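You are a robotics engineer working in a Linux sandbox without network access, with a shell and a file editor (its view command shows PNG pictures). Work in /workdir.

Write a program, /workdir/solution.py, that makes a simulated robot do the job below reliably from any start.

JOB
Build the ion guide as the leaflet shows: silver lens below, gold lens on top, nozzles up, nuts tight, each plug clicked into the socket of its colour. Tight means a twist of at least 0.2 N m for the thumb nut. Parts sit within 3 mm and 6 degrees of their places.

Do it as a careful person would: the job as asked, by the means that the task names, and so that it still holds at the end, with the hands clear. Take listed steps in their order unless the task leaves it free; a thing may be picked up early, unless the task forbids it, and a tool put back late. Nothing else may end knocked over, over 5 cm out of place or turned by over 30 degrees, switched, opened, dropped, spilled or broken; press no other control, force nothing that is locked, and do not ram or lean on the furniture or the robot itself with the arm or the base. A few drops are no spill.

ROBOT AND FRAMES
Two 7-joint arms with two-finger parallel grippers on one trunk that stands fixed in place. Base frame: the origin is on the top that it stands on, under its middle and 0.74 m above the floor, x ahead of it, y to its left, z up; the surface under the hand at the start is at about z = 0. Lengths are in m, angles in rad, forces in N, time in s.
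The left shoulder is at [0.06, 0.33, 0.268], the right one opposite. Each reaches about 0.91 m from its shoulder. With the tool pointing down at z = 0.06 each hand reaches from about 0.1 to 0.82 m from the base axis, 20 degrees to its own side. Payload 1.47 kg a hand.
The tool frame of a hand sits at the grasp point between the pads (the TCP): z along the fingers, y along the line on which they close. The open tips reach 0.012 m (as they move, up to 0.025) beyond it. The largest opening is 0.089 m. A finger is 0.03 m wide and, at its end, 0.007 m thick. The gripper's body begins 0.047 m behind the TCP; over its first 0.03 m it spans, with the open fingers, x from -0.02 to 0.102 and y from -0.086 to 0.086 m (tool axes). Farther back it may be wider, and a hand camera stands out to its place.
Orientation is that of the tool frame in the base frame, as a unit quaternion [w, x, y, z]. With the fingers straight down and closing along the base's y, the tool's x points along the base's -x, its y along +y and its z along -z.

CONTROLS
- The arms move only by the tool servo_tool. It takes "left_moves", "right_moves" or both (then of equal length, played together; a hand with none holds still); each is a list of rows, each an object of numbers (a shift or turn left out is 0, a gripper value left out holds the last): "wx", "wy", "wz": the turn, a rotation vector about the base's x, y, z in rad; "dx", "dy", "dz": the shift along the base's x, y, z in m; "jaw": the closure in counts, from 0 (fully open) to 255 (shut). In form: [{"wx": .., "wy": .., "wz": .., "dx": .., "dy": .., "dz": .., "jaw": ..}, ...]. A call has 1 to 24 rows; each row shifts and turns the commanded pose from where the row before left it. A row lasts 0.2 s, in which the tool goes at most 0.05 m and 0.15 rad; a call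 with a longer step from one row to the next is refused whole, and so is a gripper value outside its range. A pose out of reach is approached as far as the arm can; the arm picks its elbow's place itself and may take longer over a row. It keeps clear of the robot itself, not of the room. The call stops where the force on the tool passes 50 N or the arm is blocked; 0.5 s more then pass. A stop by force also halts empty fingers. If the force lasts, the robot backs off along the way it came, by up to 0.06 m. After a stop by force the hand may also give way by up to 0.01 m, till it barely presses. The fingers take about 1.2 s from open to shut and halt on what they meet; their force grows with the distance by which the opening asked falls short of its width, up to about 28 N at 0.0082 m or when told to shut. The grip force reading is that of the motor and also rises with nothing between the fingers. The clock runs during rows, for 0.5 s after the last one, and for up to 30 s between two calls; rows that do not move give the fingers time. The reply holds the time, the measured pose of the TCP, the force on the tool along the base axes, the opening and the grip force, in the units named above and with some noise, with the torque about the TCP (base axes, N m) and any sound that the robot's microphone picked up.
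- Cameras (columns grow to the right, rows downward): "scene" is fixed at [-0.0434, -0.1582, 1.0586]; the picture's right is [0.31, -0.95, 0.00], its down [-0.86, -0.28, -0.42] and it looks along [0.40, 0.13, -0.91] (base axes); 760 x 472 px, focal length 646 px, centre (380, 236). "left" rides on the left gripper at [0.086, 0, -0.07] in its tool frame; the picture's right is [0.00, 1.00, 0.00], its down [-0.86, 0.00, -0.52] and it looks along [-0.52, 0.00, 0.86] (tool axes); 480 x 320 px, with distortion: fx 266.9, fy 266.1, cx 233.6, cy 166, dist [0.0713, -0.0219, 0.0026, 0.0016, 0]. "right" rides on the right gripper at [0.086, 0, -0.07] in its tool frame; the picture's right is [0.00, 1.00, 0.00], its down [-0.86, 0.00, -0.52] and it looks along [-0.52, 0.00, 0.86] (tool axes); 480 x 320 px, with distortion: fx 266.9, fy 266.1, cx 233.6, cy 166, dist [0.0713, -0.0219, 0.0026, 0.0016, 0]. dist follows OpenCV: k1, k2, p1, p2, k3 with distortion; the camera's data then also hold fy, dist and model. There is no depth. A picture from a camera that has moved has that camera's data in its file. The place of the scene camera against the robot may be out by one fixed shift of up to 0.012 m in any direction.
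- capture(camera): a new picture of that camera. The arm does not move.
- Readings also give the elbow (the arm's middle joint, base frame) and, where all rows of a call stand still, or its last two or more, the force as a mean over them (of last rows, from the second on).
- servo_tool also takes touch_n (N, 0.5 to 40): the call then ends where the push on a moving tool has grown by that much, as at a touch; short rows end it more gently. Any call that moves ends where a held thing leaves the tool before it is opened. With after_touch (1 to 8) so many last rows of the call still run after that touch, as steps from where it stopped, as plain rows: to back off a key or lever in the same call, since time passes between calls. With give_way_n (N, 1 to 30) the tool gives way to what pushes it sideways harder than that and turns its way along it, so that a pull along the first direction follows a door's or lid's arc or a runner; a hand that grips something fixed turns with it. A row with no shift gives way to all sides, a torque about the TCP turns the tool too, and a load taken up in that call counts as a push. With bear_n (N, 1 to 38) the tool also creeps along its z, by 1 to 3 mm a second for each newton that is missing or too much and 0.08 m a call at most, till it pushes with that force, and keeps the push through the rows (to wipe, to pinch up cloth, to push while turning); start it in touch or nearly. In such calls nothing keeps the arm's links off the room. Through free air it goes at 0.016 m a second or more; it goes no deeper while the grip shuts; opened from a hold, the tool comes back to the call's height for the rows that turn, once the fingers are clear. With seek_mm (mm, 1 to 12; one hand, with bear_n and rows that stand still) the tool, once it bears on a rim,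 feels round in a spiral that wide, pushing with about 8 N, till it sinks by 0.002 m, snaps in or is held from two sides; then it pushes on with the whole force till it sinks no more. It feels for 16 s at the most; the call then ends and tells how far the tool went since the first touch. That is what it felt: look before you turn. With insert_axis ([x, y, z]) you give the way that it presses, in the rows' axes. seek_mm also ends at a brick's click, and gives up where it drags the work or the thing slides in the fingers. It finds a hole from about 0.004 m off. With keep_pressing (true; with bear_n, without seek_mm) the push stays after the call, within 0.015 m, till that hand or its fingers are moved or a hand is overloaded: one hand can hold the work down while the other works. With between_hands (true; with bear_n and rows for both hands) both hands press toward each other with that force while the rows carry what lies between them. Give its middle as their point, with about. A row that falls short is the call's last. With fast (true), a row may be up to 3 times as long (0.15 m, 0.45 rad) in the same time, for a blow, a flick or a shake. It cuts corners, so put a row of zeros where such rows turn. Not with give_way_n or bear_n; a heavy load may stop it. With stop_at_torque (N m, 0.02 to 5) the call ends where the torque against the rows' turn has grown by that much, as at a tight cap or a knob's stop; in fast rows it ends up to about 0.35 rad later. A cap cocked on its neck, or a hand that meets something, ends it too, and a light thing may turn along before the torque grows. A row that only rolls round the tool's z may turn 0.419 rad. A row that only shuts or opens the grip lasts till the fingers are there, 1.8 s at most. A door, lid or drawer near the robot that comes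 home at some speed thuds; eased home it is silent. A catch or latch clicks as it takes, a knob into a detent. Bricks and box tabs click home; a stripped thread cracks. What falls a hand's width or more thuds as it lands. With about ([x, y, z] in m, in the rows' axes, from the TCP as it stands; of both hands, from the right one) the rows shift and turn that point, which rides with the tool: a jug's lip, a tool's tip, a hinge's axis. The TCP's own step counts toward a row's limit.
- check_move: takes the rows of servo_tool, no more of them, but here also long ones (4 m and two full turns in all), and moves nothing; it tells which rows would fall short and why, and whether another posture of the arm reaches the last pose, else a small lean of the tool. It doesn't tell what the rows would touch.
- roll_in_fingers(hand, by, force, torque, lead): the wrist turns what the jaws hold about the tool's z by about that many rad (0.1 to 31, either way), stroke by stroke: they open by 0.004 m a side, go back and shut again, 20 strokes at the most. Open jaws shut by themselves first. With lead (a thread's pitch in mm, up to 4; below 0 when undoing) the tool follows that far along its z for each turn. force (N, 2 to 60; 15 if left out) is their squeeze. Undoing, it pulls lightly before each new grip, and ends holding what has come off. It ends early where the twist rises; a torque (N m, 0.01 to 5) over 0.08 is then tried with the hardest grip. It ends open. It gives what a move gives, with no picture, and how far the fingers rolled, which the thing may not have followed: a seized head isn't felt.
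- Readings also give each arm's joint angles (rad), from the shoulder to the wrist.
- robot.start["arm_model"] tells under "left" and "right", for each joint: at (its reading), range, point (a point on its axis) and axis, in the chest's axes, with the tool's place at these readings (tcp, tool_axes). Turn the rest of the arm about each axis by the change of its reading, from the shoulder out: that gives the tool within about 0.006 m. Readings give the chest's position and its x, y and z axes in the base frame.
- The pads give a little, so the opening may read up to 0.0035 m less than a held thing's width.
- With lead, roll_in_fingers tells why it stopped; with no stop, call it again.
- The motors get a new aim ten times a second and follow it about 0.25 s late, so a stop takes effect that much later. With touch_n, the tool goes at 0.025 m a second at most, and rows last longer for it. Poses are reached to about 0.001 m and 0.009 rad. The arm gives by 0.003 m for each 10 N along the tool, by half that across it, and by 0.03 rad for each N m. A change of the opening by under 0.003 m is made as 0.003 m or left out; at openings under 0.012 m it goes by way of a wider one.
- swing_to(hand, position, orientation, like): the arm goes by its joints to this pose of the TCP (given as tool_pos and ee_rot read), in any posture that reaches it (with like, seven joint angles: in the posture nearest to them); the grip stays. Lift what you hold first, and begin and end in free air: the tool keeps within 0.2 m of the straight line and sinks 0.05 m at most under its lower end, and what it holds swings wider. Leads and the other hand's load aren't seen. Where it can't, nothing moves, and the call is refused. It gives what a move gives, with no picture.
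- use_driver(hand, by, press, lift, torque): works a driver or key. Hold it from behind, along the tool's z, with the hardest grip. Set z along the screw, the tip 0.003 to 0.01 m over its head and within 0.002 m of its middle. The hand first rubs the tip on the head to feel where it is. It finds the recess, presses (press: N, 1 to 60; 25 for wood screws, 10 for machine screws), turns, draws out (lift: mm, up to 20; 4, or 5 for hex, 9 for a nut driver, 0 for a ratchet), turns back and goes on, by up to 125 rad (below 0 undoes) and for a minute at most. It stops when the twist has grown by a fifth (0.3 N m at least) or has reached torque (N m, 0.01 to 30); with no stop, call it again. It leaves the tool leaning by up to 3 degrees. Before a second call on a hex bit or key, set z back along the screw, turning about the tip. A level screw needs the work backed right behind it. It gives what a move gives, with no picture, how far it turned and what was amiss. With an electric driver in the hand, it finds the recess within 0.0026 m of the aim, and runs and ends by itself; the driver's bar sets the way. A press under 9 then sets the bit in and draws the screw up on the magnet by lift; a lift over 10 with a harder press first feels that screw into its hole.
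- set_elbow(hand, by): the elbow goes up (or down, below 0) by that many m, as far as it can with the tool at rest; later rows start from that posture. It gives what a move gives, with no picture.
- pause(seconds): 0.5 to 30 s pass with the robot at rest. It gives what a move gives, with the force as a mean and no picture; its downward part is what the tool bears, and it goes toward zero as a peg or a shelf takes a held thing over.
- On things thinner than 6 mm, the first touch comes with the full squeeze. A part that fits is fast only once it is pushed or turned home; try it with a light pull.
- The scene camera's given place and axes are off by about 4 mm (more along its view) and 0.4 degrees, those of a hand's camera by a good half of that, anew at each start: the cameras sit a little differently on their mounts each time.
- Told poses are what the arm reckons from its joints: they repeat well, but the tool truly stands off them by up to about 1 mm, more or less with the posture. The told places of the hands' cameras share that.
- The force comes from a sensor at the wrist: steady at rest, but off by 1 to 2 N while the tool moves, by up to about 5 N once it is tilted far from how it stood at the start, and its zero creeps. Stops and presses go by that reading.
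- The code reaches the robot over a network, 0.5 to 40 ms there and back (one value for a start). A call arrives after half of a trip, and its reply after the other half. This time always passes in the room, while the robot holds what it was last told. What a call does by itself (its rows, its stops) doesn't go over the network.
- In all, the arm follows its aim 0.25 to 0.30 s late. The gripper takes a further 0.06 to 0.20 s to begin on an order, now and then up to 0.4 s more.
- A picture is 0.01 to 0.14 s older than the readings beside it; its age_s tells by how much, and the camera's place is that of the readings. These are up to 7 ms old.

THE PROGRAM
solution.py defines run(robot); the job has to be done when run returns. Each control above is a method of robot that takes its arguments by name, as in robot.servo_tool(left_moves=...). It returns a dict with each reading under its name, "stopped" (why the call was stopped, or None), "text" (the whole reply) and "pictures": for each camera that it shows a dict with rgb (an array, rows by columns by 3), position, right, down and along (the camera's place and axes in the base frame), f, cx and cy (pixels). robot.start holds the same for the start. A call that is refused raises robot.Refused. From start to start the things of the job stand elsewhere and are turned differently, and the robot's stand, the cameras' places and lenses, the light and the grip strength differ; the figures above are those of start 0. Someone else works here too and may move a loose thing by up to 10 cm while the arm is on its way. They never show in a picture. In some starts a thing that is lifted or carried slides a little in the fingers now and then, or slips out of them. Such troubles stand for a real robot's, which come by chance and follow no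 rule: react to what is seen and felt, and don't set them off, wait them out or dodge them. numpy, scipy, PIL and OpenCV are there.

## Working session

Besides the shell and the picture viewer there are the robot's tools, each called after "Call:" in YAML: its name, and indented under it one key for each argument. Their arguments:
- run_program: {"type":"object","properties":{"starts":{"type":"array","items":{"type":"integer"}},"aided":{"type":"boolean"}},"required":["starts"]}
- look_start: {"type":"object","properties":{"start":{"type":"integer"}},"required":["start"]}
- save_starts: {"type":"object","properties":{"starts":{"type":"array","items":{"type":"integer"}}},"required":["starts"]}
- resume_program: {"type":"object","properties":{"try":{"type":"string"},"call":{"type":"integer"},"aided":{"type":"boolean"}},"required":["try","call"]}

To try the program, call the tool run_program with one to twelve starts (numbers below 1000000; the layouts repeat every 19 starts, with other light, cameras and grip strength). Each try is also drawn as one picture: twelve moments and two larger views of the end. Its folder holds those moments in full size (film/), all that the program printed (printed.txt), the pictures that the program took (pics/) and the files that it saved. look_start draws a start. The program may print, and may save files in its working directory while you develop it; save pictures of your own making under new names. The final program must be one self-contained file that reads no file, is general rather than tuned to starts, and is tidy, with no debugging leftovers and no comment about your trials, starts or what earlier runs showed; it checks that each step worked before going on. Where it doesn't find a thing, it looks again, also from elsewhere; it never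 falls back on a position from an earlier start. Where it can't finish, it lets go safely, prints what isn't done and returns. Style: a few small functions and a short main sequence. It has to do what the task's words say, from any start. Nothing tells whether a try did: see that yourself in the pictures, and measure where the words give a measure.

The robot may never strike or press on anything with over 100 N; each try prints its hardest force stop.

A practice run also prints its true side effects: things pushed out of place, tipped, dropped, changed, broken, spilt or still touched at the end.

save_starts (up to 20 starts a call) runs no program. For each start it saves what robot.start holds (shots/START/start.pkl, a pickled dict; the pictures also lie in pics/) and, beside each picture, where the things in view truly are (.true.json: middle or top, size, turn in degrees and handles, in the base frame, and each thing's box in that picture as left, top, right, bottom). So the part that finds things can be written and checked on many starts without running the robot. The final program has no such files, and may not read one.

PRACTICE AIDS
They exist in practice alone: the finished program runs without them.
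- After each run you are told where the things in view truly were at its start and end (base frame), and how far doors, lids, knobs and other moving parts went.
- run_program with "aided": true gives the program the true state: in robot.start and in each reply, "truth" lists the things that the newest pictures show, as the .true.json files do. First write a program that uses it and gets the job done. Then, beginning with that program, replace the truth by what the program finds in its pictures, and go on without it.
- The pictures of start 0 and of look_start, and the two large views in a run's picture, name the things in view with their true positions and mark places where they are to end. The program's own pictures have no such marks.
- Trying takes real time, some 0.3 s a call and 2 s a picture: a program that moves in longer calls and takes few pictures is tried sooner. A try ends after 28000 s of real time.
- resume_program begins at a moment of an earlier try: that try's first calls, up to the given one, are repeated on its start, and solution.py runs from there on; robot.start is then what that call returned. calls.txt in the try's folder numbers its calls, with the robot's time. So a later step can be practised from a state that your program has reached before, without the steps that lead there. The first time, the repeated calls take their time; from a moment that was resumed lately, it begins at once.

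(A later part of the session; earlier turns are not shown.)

View /tmp/ends.png

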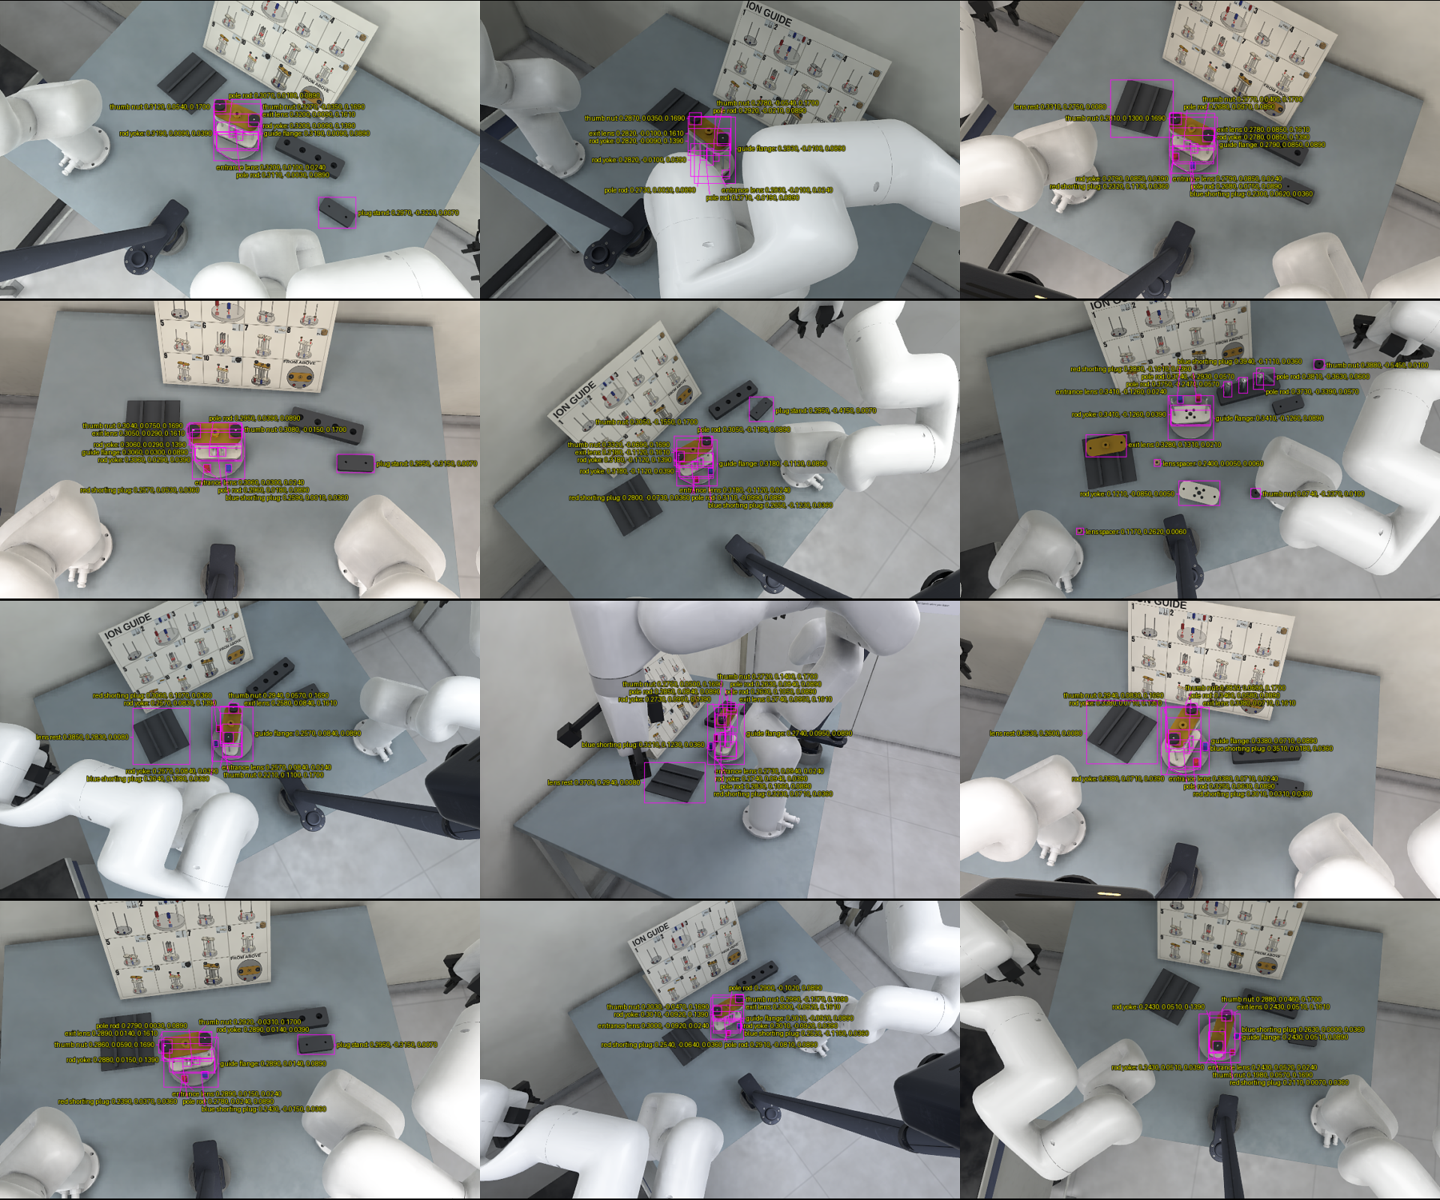

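```bash
cd /workdir && cat src/h_skills.py
```

```text
# ---------------------------------------------------------------- handling

# Where to try an entry (mm along and across the camera's line of sight, along which it judges least well).
HOPS = sorted(itertools.product(range(4, -5, -1), (0, 0.9, -0.9, 1.8, -1.8)),
              key=lambda hop: hop[0] ** 2 + 3 * hop[1] ** 2)[:25]
PIN_LENGTH, BORE_LENGTH, PLUG_FORCES = 0.009, 0.012, (28, 38)
THREAD_PITCH, NUT_HOME, NUT_TORQUE, LEAST_TORQUE = 0.001, 0.160, 0.35, 0.26


def come_over(bench, way):
    arm, bench.last_way = way.arm, way
    bench.travel(arm, way.route[0], way.joints)
    if not arm.load:
        arm.set_jaws(way.opening)
    if not arm.could_go(*way.route[2:], *way.route[3::-1]):
        raise Blocked(f"the {arm.side} arm can't get down there")
    arm.way = way


def back_out(arm):
    """Leaves the work by the route on which the hand came; where that is barred, it first edges away from the robot."""
    for _ in range(3 if arm.way else 0):
        route = arm.way.route
        nearest = length(route[:, :3, 3] - arm.aim[:3, 3]).argmin()
        rise = shift(z=max(route[0, 2, 3] - arm.aim[2, 3], 0)) @ arm.aim
        if arm.move(*[rise] if is_upright(route) else route[:max(nearest, 1)][::-1]) or not hemmed_in(arm.aim):
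            break
        away = (berthed(arm.aim) - arm.aim)[:2, 3]
        arm.move(shift(*0.02 * away / length(away), 0.005) @ arm.aim, touch_n=10)
    arm.way = None


def reach_round(bench, part, way):
    """Puts the open fingers round a part, after a close look at it."""
    arm, (corner, hover) = way.arm, way.route[2:4]
    snug = min(hand_gap(tool, [way.opening], bench.bodies(part)) for tool in waypoints(way.route)) < 0.005
    come_over(bench, way)
    arm.go(corner, hover, **{"touch_n": 15} if snug else {})
    views = [arm.look()]
    fits = (best_fit(bench, part, shift(*nudge) @ way.pose, views) for nudge in NUDGES)
    pose, quality = max(fits, key=lambda fit: fit[1])
    if quality < 0.3:
        raise Missing(part)
    part.put(pose, part.carrier)
    if length(turn_between(pose, way.pose)) > 0.3:
        raise Setback(f"the {part.kind} lies otherwise than it seemed")
    tool = pose @ way.grip.pose
    arm.go(pose @ inverse(way.pose) @ halfway(hover, way.tool))
    if not arm.move(tool, touch_n=7) and not arm.is_at(tool):
        raise Setback(f"something is in the way of the {part.kind}")


def pick(bench, part, way):
    arm = way.arm
    reach_round(bench, part, way)
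    arm.set_jaws(0)
    if abs(arm.opening - way.grip.width) > 0.003:
        raise Missing(part)
    arm.as_taken = inverse(way.grip.pose)
    arm.as_taken[[0, 2], 3] = (inverse(arm.pose) @ part.pose)[[0, 2], 3]
    arm.load, arm.grip, part.carrier, part.offset = part, way.grip, arm, arm.as_taken
    back_out(arm)


def shove(bench, part, way, push):
    """Pushes a part over the table with the side of a finger."""
    arm = way.arm
    reach_round(bench, part, way)
    start, part.detours = arm.aim, part.detours + 1
    arm.move(push @ start, touch_n=10)
    arm.move(start)
    raise Missing(part)


def release(arm, pose, carrier=None):
    """Lets go of the held part, which then has a given pose, and backs out."""
    part, arm.load = arm.load, None
    part.put(pose, carrier)
    arm.set_jaws(arm.opening + RELEASE_OPENING)
    back_out(arm)


def set_down(bench, way):
    """Sets the held part on the table, into the rack or into the stand; one that tips over has to be found again."""
    arm, part = way.arm, way.arm.load
    come_over(bench, way)
    arm.go(shift(z=HOVER) @ way.tool)
    if part.kind in ("rod", *PLUGS) and way.pose[2, 2] > 0.9:
        holder, depth = (bench.rack, BORE_LENGTH) if part.kind == "rod" else (bench.stand, PIN_LENGTH)
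        slot = inverse(holder.pose) @ way.pose
        steady(bench, arm, [arm.look()], holder)
        feel_in(bench, arm, holder, shift(z=depth) @ slot)
        lead_down(arm, (holder.pose @ slot @ inverse(part.offset))[2, 3])
        release(arm, holder.pose @ slot)
    else:
        arm.lower(HOVER + 0.002, 6)
        release(arm, way.pose)
    part.detours += 1
    if 0.1 < abs(way.pose[2, 2]) < 0.9:
        raise Missing(part)


def remeasure(bench, thing, views, held=None):
    """Measures the flange, the rack or a mounted part anew; what stands on the table is taken to stand level."""
    views, guess = [view.behind([(held.shape, view.tool @ held.offset)] if held else []) for view in views], thing.pose
    if not thing.carrier:
        guess = shift(*guess[:2, 3]) @ spin(np.arctan2(guess[1, 0], guess[0, 0]))
    pose, quality = measure(bench, thing, guess, views, FROM_ASIDE)
    if quality < 0.2:
        raise Missing(thing)
    thing.put(pose, thing.carrier)


def steady(bench, arm, views, anchor):
    """Measures the held part, for good, and the thing that is to take it."""
    measure_held(bench, arm, views)
    arm.as_taken = arm.load.offset
    remeasure(bench, anchor, views, arm.load)


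def sight(bench, arm, over):
    """Measures the flange and the held part from both sides of a pose over the studs."""
    views = []
    for side in (-0.04, 0.04):
        arm.go(over @ shift(y=side))
        views.append(arm.look())
    steady(bench, arm, views, bench.flange)
    arm.go(over)


def aside(tool, hop):
    across = tool[:3, 1]
    return shift(*0.001 * (hop[0] * np.cross(across, [0, 0, 1]) + hop[1] * across)) @ tool


def feel_in(bench, arm, anchor, entry):
    """Lowers the held part into its entry, a pose on the anchor; where it meets a rim, it tries a little aside."""
    part, is_socket = arm.load, arm.load.kind in PLUGS and anchor is bench.flange

    def hover(height):
        return shift(z=height) @ anchor.pose @ entry @ inverse(part.offset)

    arm.go(hover(0.008))
    for count, hop in enumerate(HOPS):
        if count % 8 == 0 or part.kind == "rod":
            views = [arm.look()]
            measure_held(bench, arm, views)
            if anchor is not bench.flange and count % 8 == 0:
                remeasure(bench, anchor, views, part)
        arm.go(aside(hover(0.004), hop))
        if arm.lower(0.010, 6, speed=0.01) > 0.008 or is_socket and count % 8 == 1 and arm.seek(PLUG_FORCES[0]) > 0.005:
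            return
        arm.go(shift(z=0.005) @ arm.aim)
    raise Setback(f"the {part.kind} does not go in")


def lead_down(arm, bottom):
    """Leads the held part down its studs or its hole until the tool is at a height; eases it past what it meets."""
    line = arm.aim
    for count, hop in enumerate(HOPS[:7]):
        if count:
            arm.go(aside(shift(z=arm.aim[2, 3] + 0.003 - line[2, 3]) @ line, hop))
        arm.lower(arm.aim[2, 3] - bottom + 0.002, 10)
        if arm.pose[2, 3] < bottom + 0.003:
            return
    raise Setback(f"the {arm.load.kind} does not go down")


def click_in(arm, bottom):
    for force in PLUG_FORCES:
        if not arm.clicked:
            arm.lower(arm.aim[2, 3] - bottom + 0.014, force, speed=0.01)
    if not arm.clicked:
        raise Setback(f"the {arm.load.kind} does not click in")


def inspect(bench, arm, part, leeway):
    """Looks at a part that was just mounted, slantwise from above; tells how much higher it sits than it should."""
    across = arm.aim[:3, 1]
    arm.move(pointing([*part.pose[:2, 3], TRAVEL_HEIGHT], np.arctan2(-across[0], across[1])) @ shift(0.06))
    views = [arm.look()]
    remeasure(bench, bench.flange, views)
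    pose, quality = measure(bench, part, part.pose, views, ON_SEAT)
    if quality < 0.2 or abs(pose[2, 3] - part.pose[2, 3]) > leeway:
        raise Missing(part)
    return pose[2, 3] - part.pose[2, 3]


def mount(bench, way, anchor):
    """Brings the held part to its seat, as far down as the hand has room, and lets go."""
    arm, part = way.arm, way.arm.load
    seat, height = inverse(anchor.pose) @ way.pose, way.pose[2, 3]
    seated, part.bound_for = way.pose @ way.grip.pose, way.pose
    come_over(bench, way)
    sight(bench, arm, shift(z=STUD_TOP + 0.02 - height) @ seated)
    arm.clicked = False
    feel_in(bench, arm, anchor, shift(z=STUD_TOP - height if part.kind in ON_STUDS else PIN_LENGTH) @ seat)
    bottom = (anchor.pose @ seat @ inverse(part.offset) + way.tool - seated)[2, 3]
    (click_in if part.kind in PLUGS else lead_down)(arm, bottom)
    release(arm, anchor.pose @ seat, anchor)
    if part.kind not in PLUGS:
        inspect(bench, arm, part, 0.005)
    part.mounted = True


def screw(bench, nut, height):
    """Screws a nut down to a height over the flange's foot; tells whether it came tight before that."""
    way = cheapest(takings(bench, nut, [next(grips(nut))]))
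    if not way:
        raise Setback("a nut can't be reached")
    arm, tight = way.arm, False
    reach_round(bench, nut, way)
    for _ in range(6):
        angle = (nut.offset[2, 3] - height) / THREAD_PITCH * 2 * np.pi
        if tight or angle < 1:
            break
        reply = arm.command("roll_in_fingers", hand=arm.side, by=min(angle, 20), lead=1000 * THREAD_PITCH,
                            torque=NUT_TORQUE)
        nut.offset = shift(z=-THREAD_PITCH * reply.get("fingers rolled", 0) / (2 * np.pi)) @ nut.offset
        slip = re.search(r"at about ([0-9.]+) N m", arm.stopped)
        arm.aim, tight = arm.pose, float(slip[1]) > LEAST_TORQUE if slip else "twist" in arm.stopped
    back_out(arm)
    if (lag := inspect(bench, arm, nut, 0.009)) > 0.004:
        nut.offset = shift(z=lag) @ nut.offset
    return tight and nut.offset[2, 3] < NUT_HOME + 0.003


def tighten(bench):
    """Runs both nuts down and tightens them by turns: one alone would tip the upper yoke over on the rods."""
    nuts = bench.all("nut", mounted=True)
    for _ in range(6):
        height = min(max(nut.offset[2, 3] for nut in nuts) - 0.0013, NUT_HOME + 0.0005)
        if all([screw(bench, nut, min(height, nut.offset[2, 3] - 0.0005)) for nut in nuts]):
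            return True
    raise Failure("the nuts do not come tight")
```

```bash
cd /workdir && for s in 158 160 162; do echo == $s; grep "roll_\|STEP 1[456]" runs/033_start$s/log.txt | sed "s/np.float64//; s/'lead': 1.0, 'torque': 0.35//; s/F \[.*Tz/Tz/" | cut -c1-230; done; cat src/g_look.py
```

```text
== 158
686 1063 STEP 14 install nut
717 1100 STEP 15 install nut
750 1136 STEP 16 tighten 
760 1215    . roll_ l   {'by': 20, } -> [295.1  57.9 195.4] Tz 0.0 w 0.039  {'fingers rolled': 18.378, 'strokes': 7}
761 1277    . roll_ l   {'by': (16.136885287668225), } -> [295.   58.4 192.8] Tz -0.01 w 0.039  {'fingers rolled': 15.882, 'strokes': 6}
774 1358    . roll_ l   {'by': 20, } -> [220.  108.3 194.1] Tz -0.01 w 0.0397  {'fingers rolled': 19.722, 'strokes': 7}
775 1420    . roll_ l   {'by': (14.865225352980287), } -> [219.7 108.7 194.5] Tz -0.01 w 0.0406  {'fingers rolled': 14.87, 'strokes': 6}
788 1465    . roll_ l   {'by': (8.183628659501618), } -> [293.9  57.6 189.7] Tz -0.01 w 0.0403 it turns too hard, or the strokes slip, at about 0.23 N m {'fingers rolled': 5.934, 'strokes': 4}
789 1490    . roll_ l   {'by': (2.249628659501663), } -> [294.1  57.5 189.1] Tz -0.01 w 0.0397  {'fingers rolled': 2.251, 'strokes': 2}
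802 1536    . roll_ l   {'by': (7.903331580356422), } -> [220.9 111.  189.9] Tz -0.02 w 0.0403 the twist at the wrist rose to the torque asked for {'fingers rolled': 4.765, 'strokes': 4}
815 1559    . roll_ l   {'by': (5.112482723733526), } -> [293.8  57.3 189.4] Tz -0.01 w 0.039 the twist at the wrist rose to the torque asked for {'fingers rolled': 0.0, 'strokes': 2}
828 1584    . roll_ l   {'by': (8.266565728164894), } -> [220.7 110.3 190. ] Tz 0.0 w 0.039 the twist at the wrist rose to the torque asked for {'fingers rolled': 0.017, 'strokes': 2}
== 160
666 933 STEP 14 install nut
696 965 STEP 15 install nut
727 1008 STEP 16 tighten 
737 1086    . roll_ l   {'by': 20, } -> [295.2  82.4 195.8] Tz 0.0 w 0.0399  {'fingers rolled': 19.373, 'strokes': 7}
738 1149    . roll_ l   {'by': (15.347326439693862), } -> [294.2  82.8 192.9] Tz 0.01 w 0.0403  {'fingers rolled': 15.341, 'strokes': 6}
751 1227    . roll_ l   {'by': 20, } -> [381.8  60.  193.1] Tz 0.01 w 0.0403  {'fingers rolled': 18.326, 'strokes': 7}
752 1289    . roll_ l   {'by': (16.280639053139446), } -> [381.3  59.6 190.5] Tz 0.01 w 0.0399  {'fingers rolled': 15.708, 'strokes': 6}
765 1332    . roll_ l   {'by': (7.7632140316898495), } -> [294.8  82.2 189.4] Tz 0.01 w 0.0399 it turns too hard, or the strokes slip, at about 0.24 N m {'fingers rolled': 6.109, 'strokes': 4}
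766 1354    . roll_ l   {'by': (1.6542140316898888), } -> [295.9  82.8 189.2] Tz 0.01 w 0.0391 the twist at the wrist rose to the torque asked for {'fingers rolled': 0.559, 'strokes': 2}
779 1413    . roll_ l   {'by': (8.090440481174555), } -> [381.6  60.1 189. ] Tz 0.01 w 0.0395  {'fingers rolled': 8.098, 'strokes': 6}
792 1438    . roll_ l   {'by': (8.3090086875661), } -> [294.7  82.6 189.2] Tz 0.01 w 0.0399 the twist at the wrist rose to the torque asked for {'fingers rolled': 0.279, 'strokes': 2}
805 1465    . roll_ l   {'by': (7.122045158292196), } -> [381.4  60.9 189.7] Tz 0.01 w 0.0391 the twist at the wrist rose to the torque asked for {'fingers rolled': 0.367, 'strokes': 2}
== 162
638 920 STEP 14 install nut
671 958 STEP 15 install nut
701 991 STEP 16 tighten 
710 1065    . roll_ r   {'by': 20, } -> [302.1 -47.3 193.7] Tz 0.0 w 0.0391  {'fingers rolled': 19.024, 'strokes': 7}
711 1127    . roll_ r   {'by': (15.645467660883327), } -> [303.5 -46.9 190.8] Tz 0.01 w 0.0391  {'fingers rolled': 15.638, 'strokes': 6}
724 1206    . roll_ r   {'by': 20, } -> [ 298.4 -137.   193.2] Tz 0.0 w 0.0391  {'fingers rolled': 19.373, 'strokes': 7}
725 1268    . roll_ r   {'by': (15.347228994208388), } -> [ 299.  -136.7  190.7] Tz 0.0 w 0.0399  {'fingers rolled': 15.341, 'strokes': 6}
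738 1310    . roll_ r   {'by': (8.277629443134648), } -> [302.6 -46.9 189.7] Tz 0.0 w 0.0399 the twist at the wrist rose to the torque asked for {'fingers rolled': 4.939, 'strokes': 4}
751 1363    . roll_ r   {'by': (8.208540245865297), } -> [ 299.6 -137.1  189.4] Tz 0.01 w 0.0395  {'fingers rolled': 8.203, 'strokes': 5}
764 1388    . roll_ r   {'by': (8.164861633550794), } -> [301.5 -47.2 189.8] Tz 0.0 w 0.0399 the twist at the wrist rose to the torque asked for {'fingers rolled': 0.349, 'strokes': 2}
777 1436    . roll_ r   {'by': (4.901720536646675), } -> [ 298.8 -136.7  188.5] Tz 0.01 w 0.0395  {'fingers rolled': 4.904, 'strokes': 5}
790 1462    . roll_ r   {'by': (8.229431086642792), } -> [302.5 -47.3 189.6] Tz 0.01 w 0.0399 the twist at the wrist rose to the torque asked for {'fingers rolled': 0.349, 'strokes': 2}
803 1485    . roll_ r   {'by': (3.2785153744916427), } -> [ 297.6 -138.   188.4] Tz 0.01 w 0.0391 the twist at the wrist rose to the torque asked for {'fingers rolled': 0.017, 'strokes': 2}


# ---------------------------------------------------------------- looking

# Bearing, distance, tilt and turn of a hand for each picture of a look over the table.
LOOKOUTS = [(90, 0.24, 0.05, 0), (38, 0.38, 0.3, 0), (-5, 0.43, 0.45, 0), (-38, 0.47, 0.45, 0),
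            (-35, 0.28, 0.1, 0), (-68, 0.22, 0, 0), (-55, 0.27, 0.2, 1.0), (20, 0.27, 0.05, 0)]

# How far a pose may be off before a fit: shifts along and turns about x, y and z.
ON_TABLE = (0.004, 0.004, 0.0003, 0.002, 0.002, 0.1)
ASKEW = (0.004, 0.004, 0.006, 0.15, 0.15, 0.1)
FROM_ASIDE = (0.004, 0.004, 0.001, 0.003, 0.003, 0.05)
ON_SEAT = (0.0004, 0.0004, 0.004, 0.01, 0.01, 0.01)
IN_FINGERS = (0.001, 0.0002, 0.001, 0.003, 0.015, 0.003)
SLID_IN_FINGERS = (0.003, 0.0002, 0.005, 0.003, 0.1, 0.003)
CAMERA_AND_FLANGE = (0.0025, 0.0025, 0.005, 0.004, 0.004, 0.004, 0.005, 0.005, 0.0002, 0.05)
NUDGES = [(0, 0), (0.004, 0), (-0.004, 0), (0, 0.004), (0, -0.004)]


def measure(bench, thing, guess, views, doubt=ON_TABLE):
    """A thing's pose as the views show it, and how well its edges and its paint agree with them (0 to 1)."""
    with thing.supposed_at(guess):
        views = [view.behind(bench.bodies(thing)[1:]) for view in views]
    pose, share = refine(thing.shape, guess, views, doubt)
    if thing.shape is LENS and pose[2, 2] < 0:
        share *= 0.88  # a lens's plain underside has no faint edges, so it fits too easily
    return pose, share * paint_share(thing.kind, pose, views)


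def gap_under(shape, pose, bodies):
    return min(apply(pose, shape.skin)[:, 2].min(), clearance(shape, pose, bodies))


def settled(shape, pose, bodies):
    """A pose, raised or lowered by a few mm if the shape then rests on the table or on the bodies."""
    trials = [shift(z=rise) @ pose for rise in np.arange(-0.007, 0.008, 0.001)]
    free = [gap_under(shape, trial, bodies) > -0.0005 for trial in trials]
    return next((trial for trial, below, here in zip(trials[1:], free, free[1:]) if here and not below), pose)


def turned_over(shape, pose):
    """The pose of a part that rests the other way round, with its main body in the same place."""
    centre = shape.solids[0, :3] if shape is LENS else shape.solids[1, :3] if abs(pose[2, 2]) < 0.7 else shape.middle
    return pose @ shift(*centre) @ UPSIDE_DOWN @ shift(*-centre)


def best_fit(bench, thing, guess, views):
    """Like measure, but tries a part with unlike ends both ways round, and one that has strayed also askew."""
    fits = [measure(bench, thing, guess, views)]
    if thing.kind in PLUGS or thing.strayed and (thing.kind == "nut" or thing.shape is LENS):
        fits.append(measure(bench, thing, turned_over(thing.shape, guess), views))
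    pose, quality = max(fits, key=lambda fit: fit[1])
    if thing.strayed and thing.kind in HOLDS and len(views) > 1 and quality > 0.05:
        askew, askew_quality = measure(bench, thing, pose, views, ASKEW)
        if askew_quality > quality + 0.08:
            return settled(thing.shape, askew, bench.bodies(thing)), askew_quality
    return pose, quality


def measure_held(bench, arm, views):
    """Corrects where the held part sits in the fingers; it takes clear signs to believe that it has slid."""
    part, views = arm.load, [view.behind(bench.bodies()[1:]) for view in views]

    def fit(offset, doubt, handicap=0.0, swing=0.0):
        pads = shift(*apply(offset, [0, 0, HOLDS[part.kind].height]))
        rest = pitch(swing) @ inverse(pads) @ offset
        v, share = align(part.shape, views, lambda w, view: inverse(view.mount) @ pads @ twist(w) @ rest,
                         doubt, reaches=(10, 5, 2.5, 1.5))
        return share - handicap, pads @ twist(v) @ rest

    slid = shift(*-0.006 * arm.pose[2, :3]) @ arm.as_taken
    fits = [fit(arm.as_taken, IN_FINGERS), fit(part.offset, IN_FINGERS), fit(slid, SLID_IN_FINGERS, 0.17),
            *(fit(arm.as_taken, SLID_IN_FINGERS, 0.17, swing) for swing in (0, 0.14, -0.14))]
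    share, part.offset = max(fits, key=lambda fit: fit[0])
    if share < 0.15:
        raise Setback(f"the {part.kind} does not sit in the fingers as it should")
    return share


def survey(bench, arm, turn):
    views = []
    if arm.opening < WIDE_OPEN - 0.01 and arm.aim[2, 3] > SWING_HEIGHT:
        arm.set_jaws(WIDE_OPEN)
    for bearing, radius, tilt, own_turn in LOOKOUTS:
        with contextlib.suppress(Blocked):
            bench.travel(arm, arm.lookout(bearing, radius, tilt, own_turn + turn))
            views.append(arm.look())
    if arm.tint is None and views:
        arm.tint = table_tint(views)
        for view in views:
            view.balance(arm.tint)
    return views


def best_views(views, thing, pose):
    points = apply(pose, thing.shape.skin[::5])
    merits = [view.sees(points).mean() / length(view.camera[:3, 3] - points.mean(0)) for view in views]
    return [views[i] for i in np.argsort(merits)[-3:]]


def may_rest(bench, part, pose):
    """Whether a part may be in a pose: nothing of its size is there, little covers it, and something bears it."""
    middle, others = apply(pose, part.shape.middle), [other for other in bench.things if other is not part]
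    for other in (other for other in others if other.shape.radius < 1.5 * part.shape.radius):
        if length((middle - apply(other.pose, other.shape.middle)) * [1, 1, 1 if other.mounted else 0.5]) < 0.012:
            return False
    bodies, on_tray = bench.bodies(part), part.shape is LENS and abs(pose[2, 3] - TRAY_HEIGHT) < 0.001
    covered = hidden_share(apply(pose, part.shape.skin), middle + [0, 0, 1], bodies)
    return covered < 0.45 and (on_tray or gap_under(part.shape, pose, bodies) < 0.003)


def restings(bench, thing, pose, ledge):
    """The poses near a level one, found on a ledge, in which a thing can be without being sunk into others."""
    if thing.kind not in HOLDS:
        return [pose]
    bodies, middle = bench.bodies(thing), thing.shape.middle
    slopes = (0, 0.2, -0.2, 0.38, -0.38) if ledge and thing.kind == "rod" else (0,)
    poses = [pose @ shift(*middle) @ pitch(slope) @ shift(*-middle) for slope in slopes]
    poses = [settled(thing.shape, pose, bodies) if ledge else pose for pose in poses]
    return [pose for pose in poses if may_rest(bench, thing, pose) and gap_under(thing.shape, pose, bodies) > -0.006]


def guesses(bench, thing, views):
    """Poses in which a thing may be, as (how likely, pose)."""
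    bodies, rests = bench.bodies(thing), RESTS[thing.kind]
    anywhere = thing.strayed and thing.kind in HOLDS
    for (rest, z, angles), ledge in itertools.product(rests, LEDGES + STACK_LEDGES) if anywhere else [(rests[0], 0)]:
        rest = shift(z=ledge) @ rest, z + ledge, angles
        region = (BACK_OF_TABLE if thing is bench.leaflet else TABLE_TOP if ledge in LEDGES
                  else bench.flange.pose[:2, 3] + [[-0.14], [0.14]])
        found = ((score, near) for score, pose in candidates(thing.kind, rest, views, region, bodies[1:])
                 for near in restings(bench, thing, pose, ledge))
        yield from itertools.islice(found, 3 + len(bench.all(thing.kind)))
    if anywhere and thing.bound_for is not None:
        for rise in np.arange(0, STUD_TOP - thing.bound_for[2, 3], 0.006) if thing.kind in ON_STUDS else (0, 0.004):
            yield 0.5, shift(z=rise) @ thing.bound_for
    if anywhere and thing.kind == "rod":
        for slot, lean in itertools.product(bench.free_slots(thing), [UPRIGHT, *LEANING_IN_BORE]):
            if clearance(thing.shape, slot @ lean, bench.bodies(thing, bench.rack)) > -0.003:
                yield 0.4 if lean is UPRIGHT else 0.3, slot @ lean


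def locate(bench, thing, views):
    """Finds a thing in the views, unless they show that it has stayed where it was."""
    def fit(score, guess):
        pose, quality = best_fit(bench, thing, guess, best_views(views, thing, guess))
        misses = sum(length((pose - missed)[:3, 3]) < 0.01 for missed in thing.missed_at)
        unlikely = thing.kind in HOLDS and thing.strayed and not may_rest(bench, thing, pose)
        askew = thing.kind == "rod" and 0.1 < abs(pose[2, 2]) < 0.7
        return np.sqrt(score * quality) * 0.8 ** min(misses, 3) * 0.5 ** unlikely * 0.88 ** askew, pose

    if thing.kind in LOOKALIKES:
        kind, points = LOOKALIKES[thing.kind]
        views = [view.without_paint(apply(bench.all(kind)[0].pose, points)) for view in views]
    least = 0.15 if thing.lost else max(0.25, fit(1.0, thing.pose)[0])
    if least < 0.45:
        merit, pose = max((fit(*guess) for guess in guesses(bench, thing, views)), key=lambda f: f[0], default=(0, 0))
        if merit > least:
            thing.put(level_across(pose) if thing.kind in HOLDS and HOLDS[thing.kind].symmetry > 2 else pose)


def level_across(pose):
    """The pose of a round part, turned about its axis until its y is level."""
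    return pose @ spin(np.arctan2(pose[2, 1], pose[2, 0]))


def search(bench, views, wanted):
    """Looks over the table, from new places each time, until the wanted things are found."""
    for attempt in range(3):
        if attempt or not views:
            turn = next(bench.survey_turns)
            views += [view for arm in bench.arms if not arm.load for view in survey(bench, arm, turn)]
        for thing in wanted if views else []:
            locate(bench, thing, views)
        if not any(thing.lost for thing in wanted):
            return
    raise Failure("not found: " + ", ".join(thing.kind for thing in wanted if thing.lost))


def calibrate(bench, arm):
    """Finds how a hand's camera truly sits, from pictures of the flange taken all round."""
    flange, views = bench.flange, []
    toward = flange.pose[:2, 3] - arm.pivots[0, :2]
    middle = [*(arm.pivots[0, :2] + toward * np.clip(length(toward), 0.28, 0.52) / length(toward)), 0.23]
    facing = np.arctan2(toward[1], toward[0]) + np.pi
    bench.travel(arm, shift(z=0.06) @ pointing(middle, facing - 2.36))
    for turn, aside, tilt in ((-2.36, 0, 0), (-0.79, 0, 0), (0, -0.06, 0), (0, 0, -0.4), (0, 0, 0.4),
                              (0.79, 0, 0), (1.57, 0.06, 0), (2.36, 0, 0)):
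        arm.move(pointing(middle, facing + turn) @ shift(0, aside, -0.05 * tilt) @ pitch(tilt) @ shift(0.12 * tilt))
        views.append(arm.look())
    arm.move(shift(z=0.06) @ arm.aim)
    v, share = align(flange.shape, views,
                     lambda w, view: inverse(view.camera @ twist(w[:6])) @ shift(*w[6:9]) @ flange.pose @ spin(w[9]),
                     CAMERA_AND_FLANGE, reaches=(10, 6, 4, 2.5, 1.5, 1.5))
    if share < 0.5:
        raise Missing(flange)
    arm.mount[:], arm.calibrated = arm.mount @ twist(v[:6]), True
    flange.put(shift(*v[6:9]) @ flange.pose @ spin(v[9]))


def get_to_know(bench):
    """Finds the flange, calibrates the cameras on it and finds everything else."""
    views = []
    search(bench, views, [bench.leaflet, bench.flange])
    for arm in reversed(bench.arms):
        if not arm.calibrated:
            calibrate(bench, arm)
    search(bench, views, bench.things)
    return True
```

```bash
cd /workdir && cat src/e_bench.py && cat dev/dbg.py dev/resume.py
```

```text
# ---------------------------------------------------------------- what stands where

class Thing:
    """A thing on the table; its pose is kept relative to the thing or hand that carries it, if any."""

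    def __init__(self, kind, pose=NOWHERE, carrier=None):
        self.kind, self.shape = kind, SHAPES[kind]
        self.mounted, self.strayed, self.bound_for, self.missed_at, self.detours = False, False, None, [], 0
        self.put(pose, carrier)

    def put(self, pose, carrier=None):
        self.carrier, self.offset = carrier, inverse(carrier.pose) @ pose if carrier else pose

    @property
    def pose(self):
        return self.carrier.pose @ self.offset if self.carrier else self.offset

    @property
    def lost(self):
        return self.pose[2, 3] < -1

    def lose(self):
        self.strayed = True
        self.missed_at.append(self.pose)
        self.put(NOWHERE)

    @contextlib.contextmanager
    def supposed_at(self, pose):
        kept = self.carrier, self.offset
        self.put(pose)
        try:
            yield
        finally:
            self.carrier, self.offset = kept


class Bench:
    """The two arms, the things on the table, and the ways that turned out to be blocked."""

    def __init__(self, robot):
        self.arms = [Arm(robot, side) for side in ("left", "right")]
        self.things = [Thing(kind) for kind in STOCK]
        self.dead_ends, self.plans, self.last_way, self.regrip = [], {}, None, False
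        self.leaflet, self.flange, self.rack, self.stand = (self.all(kind)[0] for kind in FIXTURES)
        self.survey_turns = itertools.cycle((0.0, 0.7, -0.7))
        self.things += [Thing("rod", self.rack.pose @ slot, self.rack) for slot in RACK_SLOTS]

    def other(self, arm):
        return self.arms[arm is self.arms[0]]

    def all(self, kind, mounted=False):
        return [thing for thing in self.things if thing.kind == kind and thing.mounted == mounted]

    def bodies(self, *left_out):
        """The robot's feet, then the wall and all that stands on the table, as (shape, pose)."""
        standing = (thing for thing in self.things if thing not in left_out and thing.carrier not in self.arms)
        return [(ROBOT_FEET, UPRIGHT), (WALL, shift(*self.leaflet.pose[:3, 3])),
                *((thing.shape, thing.pose) for thing in standing if not thing.lost)]

    def free_slots(self, part):
        """The free poses in which a rod can stand in the rack, or a plug in its stand."""
        holder, slots = (self.rack, RACK_SLOTS) if part.kind == "rod" else (self.stand, STAND_SLOTS)
        feet = [other.pose[:3, 3] for other in self.things if other not in (part, holder)]
        slots = [holder.pose @ slot for slot in slots]
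        return [slot for slot in slots if all(length(slot[:3, 3] - foot) > 0.02 for foot in feet)]

    def recall(self, owner, pose, plan):
        """Works out a plan that depends on a pose only once, until the plans are cleared."""
        key = owner, *pose.round(3).flat
        if key not in self.plans:
            self.plans[key] = plan()
        return self.plans[key]

    def misgiving(self, arm, tool):
        """How much a tool pose is like those that failed before; 1 or more rules it out."""
        return sum(max(1.2 - length(turn_between(tool, way.tool)) / 0.5, 0) for way in self.dead_ends
                   if arm is way.arm and length(tool[:3, 3] - way.tool[:3, 3]) < 0.04)

    def start_afresh(self, trouble):
        """When no way is left, gives those that failed before another chance."""
        error = Blocked(trouble) if self.dead_ends else Failure(trouble)
        self.dead_ends, self.last_way = [], None
        raise error

    def raise_hand(self, arm):
        """Raises a low hand; where the robot itself is in the way, the hand first rights itself or edges aside."""
        def raised(pose):
            return shift(z=TRAVEL_HEIGHT - pose[2, 3]) @ pose

        dodges = (shift(run * np.cos(heading), run * np.sin(heading)) @ arm.aim @ pitch(-share * tilt_of(arm.aim))
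                  for run in (0, 0.025) for share in (0.25, 0.5) for heading in turns(8 if run else 1))
        starts = itertools.chain([arm.aim], (pose for pose in dodges if hand_fits(pose, arm.opening, self.bodies())))
        start = next((pose for pose in starts if arm.could_go(pose, raised(pose))), arm.aim)
        arm.go(start, raised(start), touch_n=15)

    def travel(self, arm, target, joints=None):
        """Swings an arm to a pose high over the table, with the other arm out of its way."""
        other = self.other(arm)
        for low in (hand for hand in self.arms if hand.aim[2, 3] < SWING_HEIGHT):
            self.raise_hand(low)
        if not other.is_at(other.parking):
            other.swing(other.parking)
        if not (arm.swing(target, joints) or arm.swing(arm.parking) and arm.swing(target, joints)):
            raise Blocked(f"the {arm.side} arm found no way")
__name__='x'
exec(open('/workdir/dev/evalplan.py').read())
_h=open('/workdir/dev/hooks.py').read()
exec(_h[_h.index('def unflatten'):_h.index('def begin')])
def state(run,step):
    f=sorted(glob.glob('/workdir/runs/%s/state_%02d_*.pkl'%(run,step)))[-1]
    return unflatten(pickle.load(open(f,'rb')),None)
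def plot(b,extra=(),name='/tmp/map.png',S=900):
    im=np.full((int(.8*S),int(1.3*S),3),255,np.uint8)
    def px(p): return np.round(np.c_[(0.65-p[:,1])*S,(0.7-p[:,0])*S]).astype(int)
    for sh,po,c in [(ROBOT_BERTH,UPRIGHT,(200,200,200))]+[(s,p,(0,0,0)) for s,p in b.bodies()]+[(s,p,(255,0,0)) for s,p in extra]:
        for u in px(apply(po,sh.skin)): cv2.circle(im,tuple(u),0,c,-1)
    for t in b.things:
        if not t.lost and t.kind!='rod': cv2.putText(im,t.kind[:6],tuple(px(t.pose[None,:3,3])[0]+[8,0]),0,.4,(0,0,255))
    cv2.imwrite(name,im[...,::-1])
def desc(w): return w and '%s c%.1f w%.0f tilt %.2f seat-tilt %.2f fits %s at %s J%s' % (w.arm.side, w.cost, w.opening * 1000, tilt_of(w.tool), tilt_of(w.grip.pose), w.grip.fits_seat, np.round(w.tool[:3, 3], 3), np.round(w.joints, 1))
def bench_of(c, run, step):
    b=state(run,step); me=None
    for t,(k,p,o,is_me,m) in zip(b.things,c['things']):
        if p is not None: t.put(p)
        t.mounted=m
        if is_me: me=t
    return b,me
def step_at(run,n):
    return max(int(f.split('_')[-2]) for f in glob.glob('/workdir/runs/%s/state_*.pkl'%run) if int(f.split('_')[-1][:4])<=n)
def locate_case(run,k):
    R=Run(run); c=[c for c in R.calls if c['name']=='locate'][k]
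    b,me=bench_of(c,run,step_at(run,c['n'])); me.strayed=True; me.put(NOWHERE); me.bound_for=c['bound_for']
    return b,me,R.views(c)
def show_guesses(b,me,V,n=8):
    out=[]
    for s,g in guesses(b,me,V):
        p,q=best_fit(b,me,g,best_views(V,me,g)); out.append((np.sqrt(s*q),s,q,apply(p,me.shape.middle),p[:3,2]))
    for o in sorted(out,key=lambda o:-o[0])[:n]: print('%.2f s%.2f q%.2f'%o[:3],np.round(o[3],3),np.round(o[4],2))
def seat_of(b,step):
    kind,a,s=STEPS[step]; return b.all(a,mounted=a!='flange')[0].pose@s
def plan_chain(b,p,seat):
    txt=''
    for _ in range(5):
        b.plans={}; t0=time.time()
        w=taking_onward(b,p,seat)
        if w and w.grip.fits_seat: return txt+'SEAT(%s)'%desc(w)[:30]
        w=w or taking_for_detour(b,p,seat)
        if w:
            l=cheapest(ways_aside(b,w.arm,p,w.grip,seat)) or cheapest(ways_aside(b,w.arm,p,w.grip,None))
            txt+='via(%s t%.1f c%.1f g%.1f at z%.0f to %s zz%.1f %.0fs) '%(w.arm.side[0],tl(w),w.cost,w.grip.cost,1000*w.grip.pose[2,3],np.round(l.pose[:2,3],2),l.pose[2,2],time.time()-t0); p.put(l.pose); p.detours+=1
            if 0.1<abs(l.pose[2,2])<.9: return txt+'TIP'
            continue
        ch=min(shovings(b,p),key=lambda c:c[0].cost,default=None)
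        if not ch: return txt+'FAIL'
        txt+='shove(%s) '%np.round(ch[1][:2,3],2); p.put(ch[1]@p.pose); p.detours+=1
    return txt+'LONG'
# python dev/resume.py RUN STEP [LAST] : builds solution.py that goes on from the state before STEP; prints the call number
import sys,glob,pickle,re
sys.path.insert(0,'/workdir/dev'); from build import build
run,step=sys.argv[1],int(sys.argv[2]); last=int(sys.argv[3]) if len(sys.argv)>3 else 99
f=sorted(glob.glob('/workdir/runs/%s/state_%02d_*.pkl'%(run,step)))[-1]; d=pickle.load(open(f,'rb'))
refused=sum('REFUSED' in l and int(l.split()[0])<=d['n'] for l in open('/workdir/runs/%s/log.txt'%run))
open('/tmp/x_resume.py','w').write('''
def real_run(robot):
    bench = unflatten(pickle.loads(%r), robot); STATE['step'] = %d
    try:
        for step in STEPS[%d:%d]: persist(bench, install, *step)
        if %d > 15: persist(bench, tighten)
    except Failure as failure: print('FAILURE', failure)
    leave_off(bench)
'''%(pickle.dumps(d),step-1,step,last+1,last)+''.join(open(e).read() for e in sys.argv[4:]))
build(['/workdir/dev/hooks.py','/tmp/x_resume.py']); print('call',d['n']-refused)
```

```bash
cd /workdir && cat src/b_parts.py; ls runs/033_start157 runs/033_start157/pics | tail -50
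```

```text
# ---------------------------------------------------------------- the things on the table (mm)

STUD_X, SOCKET_X, SOCKET_Y = 45, 26, -48
ROD_HOLES, RACK_BORES = list(itertools.product((-10.6, 10.6), repeat=2)), (-69, -23, 23, 69)
LENS = Shape([block(114, 50, 18, 0, 4), post(20, 4, 12)],
             [post(6.8, 0, 4, -STUD_X), post(6.8, 0, 4, STUD_X), post(8, 0, 12)])
PLUG = Shape([post(4.8, 1, 9), post(13.4, 9.6, 32)])
SHAPES = {
    "flange": Shape([post(130.6, 17.2, 18), post(6, 18, 178, -STUD_X), post(6, 18, 178, STUD_X),
                     post(14, 18, 28, -SOCKET_X, SOCKET_Y), post(14, 18, 28, SOCKET_X, SOCKET_Y)],
                    [post(8, 0, 18), post(5.4, 18, 28, -SOCKET_X, SOCKET_Y), post(5.4, 18, 28, SOCKET_X, SOCKET_Y)],
                    [post(130.4, 0, 17.2)]),
    "silver lens": LENS, "gold lens": LENS, "red plug": PLUG, "blue plug": PLUG,
    "yoke": Shape([block(114, 50, 18, 0, 10)], [post(6.8, 0, 10, -STUD_X), post(6.8, 0, 10, STUD_X), post(12, 0, 10),
                                                *(post(8.7, 0, 10, x, y) for x, y in ROD_HOLES)]),
    "spacer": Shape([post(16.7, 0, 12)], [post(6.6, 0, 12)]),
    "rod": Shape([post(5.4, 0, 108), post(8, 2, 106), post(16, 11, 99)]),
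    "nut": Shape([post(15, 0, 8), post(26.3, 8, 20)], [post(6.6, 0, 20)]),
    "rack": Shape([block(186, 50, 8, 0, 24)], [post(17, 3, 24, x) for x in RACK_BORES]),
    "leaflet": Shape([block(324, 420, 1, -4, 0, 162)]),
    "stand": Shape([block(90, 40, 6, 0, 14)], [post(5.8, 0, 14, -25), post(5.8, 0, 14, 25)]),
    "tray": Shape([block(140, 150, 1, 0, 4), block(8, 136, 1, 4, 15, -25), block(8, 136, 1, 4, 15, 25)]),
}
STOCK = ["leaflet", "flange", "gold lens", *["yoke"] * 2, "silver lens", "tray", "rack", "stand",
         *["nut"] * 2, *["spacer"] * 4, "red plug", "blue plug"]
FIXTURES = ("leaflet", "flange", "rack", "stand")
RACK_SLOTS = [shift(x / 1000, 0, 0.003) for x in RACK_BORES]
STAND_SLOTS = [shift(x, 0, 0.005) for x in (-0.025, 0.025)]
TRAY_HEIGHT, STUD_TOP, LEAFLET_SLOPE = 0.015, 0.178, 0.955
ON_STUDS, PLUGS = ("silver lens", "gold lens", "yoke", "spacer", "nut"), ("red plug", "blue plug")
ROBOT_FEET = Shape([post(90, 0, 45), block(130, 60, 5, 45, 100, -10), post(50, 100, 1000, -20),
                    *(part for y in (-330, 330) for part in (post(126, 0, 10, 60, y), post(92, 10, 200, 60, y),
                                                             block(60, 60, 5, 0, 70, -10, y)))])
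# The wall behind the table, from the leaflet's foot.
WALL = Shape([block(400, 1600, 1, 0, 800, 395)])
# The room round its own feet, mast and shoulders that the robot keeps a hand out of.
ROBOT_BERTH = Shape([post(100, 0, 45), block(140, 70, 10, 45, 105, -10), post(62, 100, 1000, -20),
                     *(block(128, 116, 2, 0, 45, 57, y) for y in (-330, 330)),
                     *(post(*size, 60, y) for y in (-330, 330)
                       for size in ((122, 45, 90), (106, 90, 205), (194, 205, 335)))])

# Lowest and highest brightness, red over green and green over blue (logarithms), against the table's.
PAINTS = {
    "red": [(-1.6, 0.45, -0.3), (0.6, 2.5, 0.3)], "blue": [(-1.6, -0.5, -2.5), (0.6, 0.1, -0.33)],
    "gold": [(-1.4, -0.05, 0.3), (1.0, 0.6, 3.0)], "tan": [(-1.2, 0.09, 0.13), (0.6, 0.35, 0.5)],
    "cream": [(0.1, 0.0, 0.0), (2.0, 0.16, 0.2)], "silver": [(-0.4, -0.02, -0.04), (2.0, 0.14, 0.1)],
    "steel": [(-0.2, 0.03, -0.02), (2.0, 0.12, 0.1)], "dark": [(-4.0, -0.1, -0.12), (-0.38, 0.16, 0.14)],
}


def patch(kind, index, *scales):
    """Rings of points inside one of a thing's blocks."""
    solid = SHAPES[kind].solids[index]
    rim = np.array_split(rims(solid)[0], 2)[1]
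    return np.vstack([solid[:3] + (rim - solid[:3]) * [s, s, 0.5] for s in scales])


# Where each thing shows which paint, and how much that counts in telling it.
PLUG_BODY, PLUG_PIN, ROD_AXIS = (np.outer(np.linspace(*span), [0, 0, 0.001])
                                 for span in ((12, 30, 7), (3, 7, 7), (13, 95, 15)))
COLOURS = {
    "flange": {"red": (patch("flange", 3, 0.6), 0.6), "blue": (patch("flange", 4, 0.6), 0.6)},
    "red plug": {"red": (PLUG_BODY, 1), "gold": (PLUG_PIN, 0.4)},
    "blue plug": {"blue": (PLUG_BODY, 1), "gold": (PLUG_PIN, 0.4)},
    "silver lens": {"silver": (patch("silver lens", 0, 0.6, 0.85), 1)},
    "gold lens": {"gold": (patch("gold lens", 0, 0.6, 0.85), 1)},
    "yoke": {"cream": (patch("yoke", 0, 0.7, 0.85), 0.8)},
    "spacer": {"tan": (patch("spacer", 0, 0.72), 1)},
    "nut": {"dark": (patch("nut", 1, 0.5, 0.8), 1)},
    "rod": {"steel": (ROD_AXIS, 1)},
    "rack": {"dark": (patch("rack", 0, 0.85), 1)},
    "stand": {"dark": (patch("stand", 0, 0.8), 1)},
    "tray": {"dark": (patch("tray", 0, 0.95), 1)},
    "leaflet": {"cream": (patch("leaflet", 0, 0.97) * [0.3, 1, 1], 1)},
}


# The things that have the colour of a part, and points round that colour on them.
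LOOKALIKES = {
    "red plug": ("flange", skin(post(19, 16, 30, -SOCKET_X, SOCKET_Y))),
    "blue plug": ("flange", skin(post(19, 16, 30, SOCKET_X, SOCKET_Y))),
    "rod": ("leaflet", np.mgrid[-6:330:25j, -216:216:33j, 0:1].reshape(3, -1).T / 1000),
}


def lying(radius, middle):
    return shift(z=radius) @ pitch(-np.pi / 2) @ shift(z=-middle)


def turns(count, span=2 * np.pi):
    return np.arange(count) * span / count


# How each thing may rest, the usual way first: its pose, the height of the outline that shows best from above,
# and the turns to try.
UPRIGHT, UPSIDE_DOWN = np.eye(4), twist([0, 0, 0, np.pi, 0, 0])
LENS_RESTS = [(pose, top, turns(30, np.pi)) for pose, top in
              ((shift(z=TRAY_HEIGHT), TRAY_HEIGHT + 0.004), (UPRIGHT, 0.004), (shift(z=0.012) @ UPSIDE_DOWN, 0.012))]
PLUG_RESTS = [(lying(0.007, 0.021), 0.007, turns(18)), (shift(z=0.033) @ UPSIDE_DOWN, 0.024, [0])]
RESTS = {
    "leaflet": [(pitch(-LEAFLET_SLOPE), 0.0, np.radians(np.arange(-24, 25, 2)))],
    "flange": [(UPRIGHT, 0.018, turns(48))],
    "tray": [(UPRIGHT, 0.004, turns(36, np.pi))],
    "rack": [(UPRIGHT, 0.024, turns(45, np.pi))],
    "stand": [(UPRIGHT, 0.014, turns(24, np.pi))],
    "silver lens": LENS_RESTS, "gold lens": LENS_RESTS, "red plug": PLUG_RESTS, "blue plug": PLUG_RESTS,
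    "yoke": [(UPRIGHT, 0.010, turns(30, np.pi))],
    "nut": [(UPRIGHT, 0.020, [0]), (shift(z=0.020) @ UPSIDE_DOWN, 0.012, [0]),
            (lying(0.0135, 0.014), 0.0135, turns(18))],
    "spacer": [(UPRIGHT, 0.012, [0]), (lying(0.0085, 0.006), 0.0085, turns(12, np.pi))],
    "rod": [(lying(0.008, 0.054), 0.008, turns(36, np.pi))],
}
# The heights on which a fallen part may lie: on the table or a low thing, and on the plates of the stack.
LEDGES, STACK_LEDGES = (0.0, 0.011, 0.022), (0.044, 0.144, 0.160)
LEANING_IN_BORE = [spin(turn) @ shift(-0.006, 0, 0.014) @ pitch(lean) for lean in (0.54, 0.79) for turn in turns(20)]


def fingertip(opening):
    """How far the fingertips reach beyond the TCP at an opening."""
    return np.sqrt(0.055 ** 2 - ((opening - 0.018) / 2) ** 2) - 0.030


@functools.lru_cache(maxsize=None)
def fingers(opening_mm):
    tip, gap = 1000 * fingertip(opening_mm / 1000), opening_mm / 2
    return Shape([block(size_x, outer - inner, 1, tip - top, tip - bottom, 0, side * (gap + (outer + inner) / 2))
                  for side in (-1, 1) for size_x, inner, outer, bottom, top in
                  ((30, 0, 7, 0, 12), (30, 0, 13, 12, 60), (38, 2, 42, 46, 85), (22, 40, min(53, 88 - gap), 55, 100))])


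HAND = Shape([block(54, 108, 10, -81, -47, 5), block(98, 108, 10, -150, -81, -8), post(96, -295, -150),
              block(52, 14, 1, -126, -82, 58), block(44, 36, 1, -100, -62, 91)])
394_left.json
394_left.png
400_right.json
400_right.png
403_right.json
403_right.png
406_right.json
406_right.png
409_right.json
409_right.png
412_right.json
412_right.png
415_right.json
415_right.png
418_right.json
418_right.png
421_right.json
421_right.png
426_left.json
426_left.png
429_left.json
429_left.png
432_left.json
432_left.png
435_left.json
435_left.png
438_left.json
438_left.png
441_left.json
441_left.png
444_left.json
444_left.png
447_left.json
447_left.png
451_right.json
451_right.png
454_right.json
454_right.png
458_right.json
458_right.png
461_right.json
461_right.png
464_right.json
464_right.png
467_right.json
467_right.png
470_right.json
470_right.png
473_right.json
473_right.png
```

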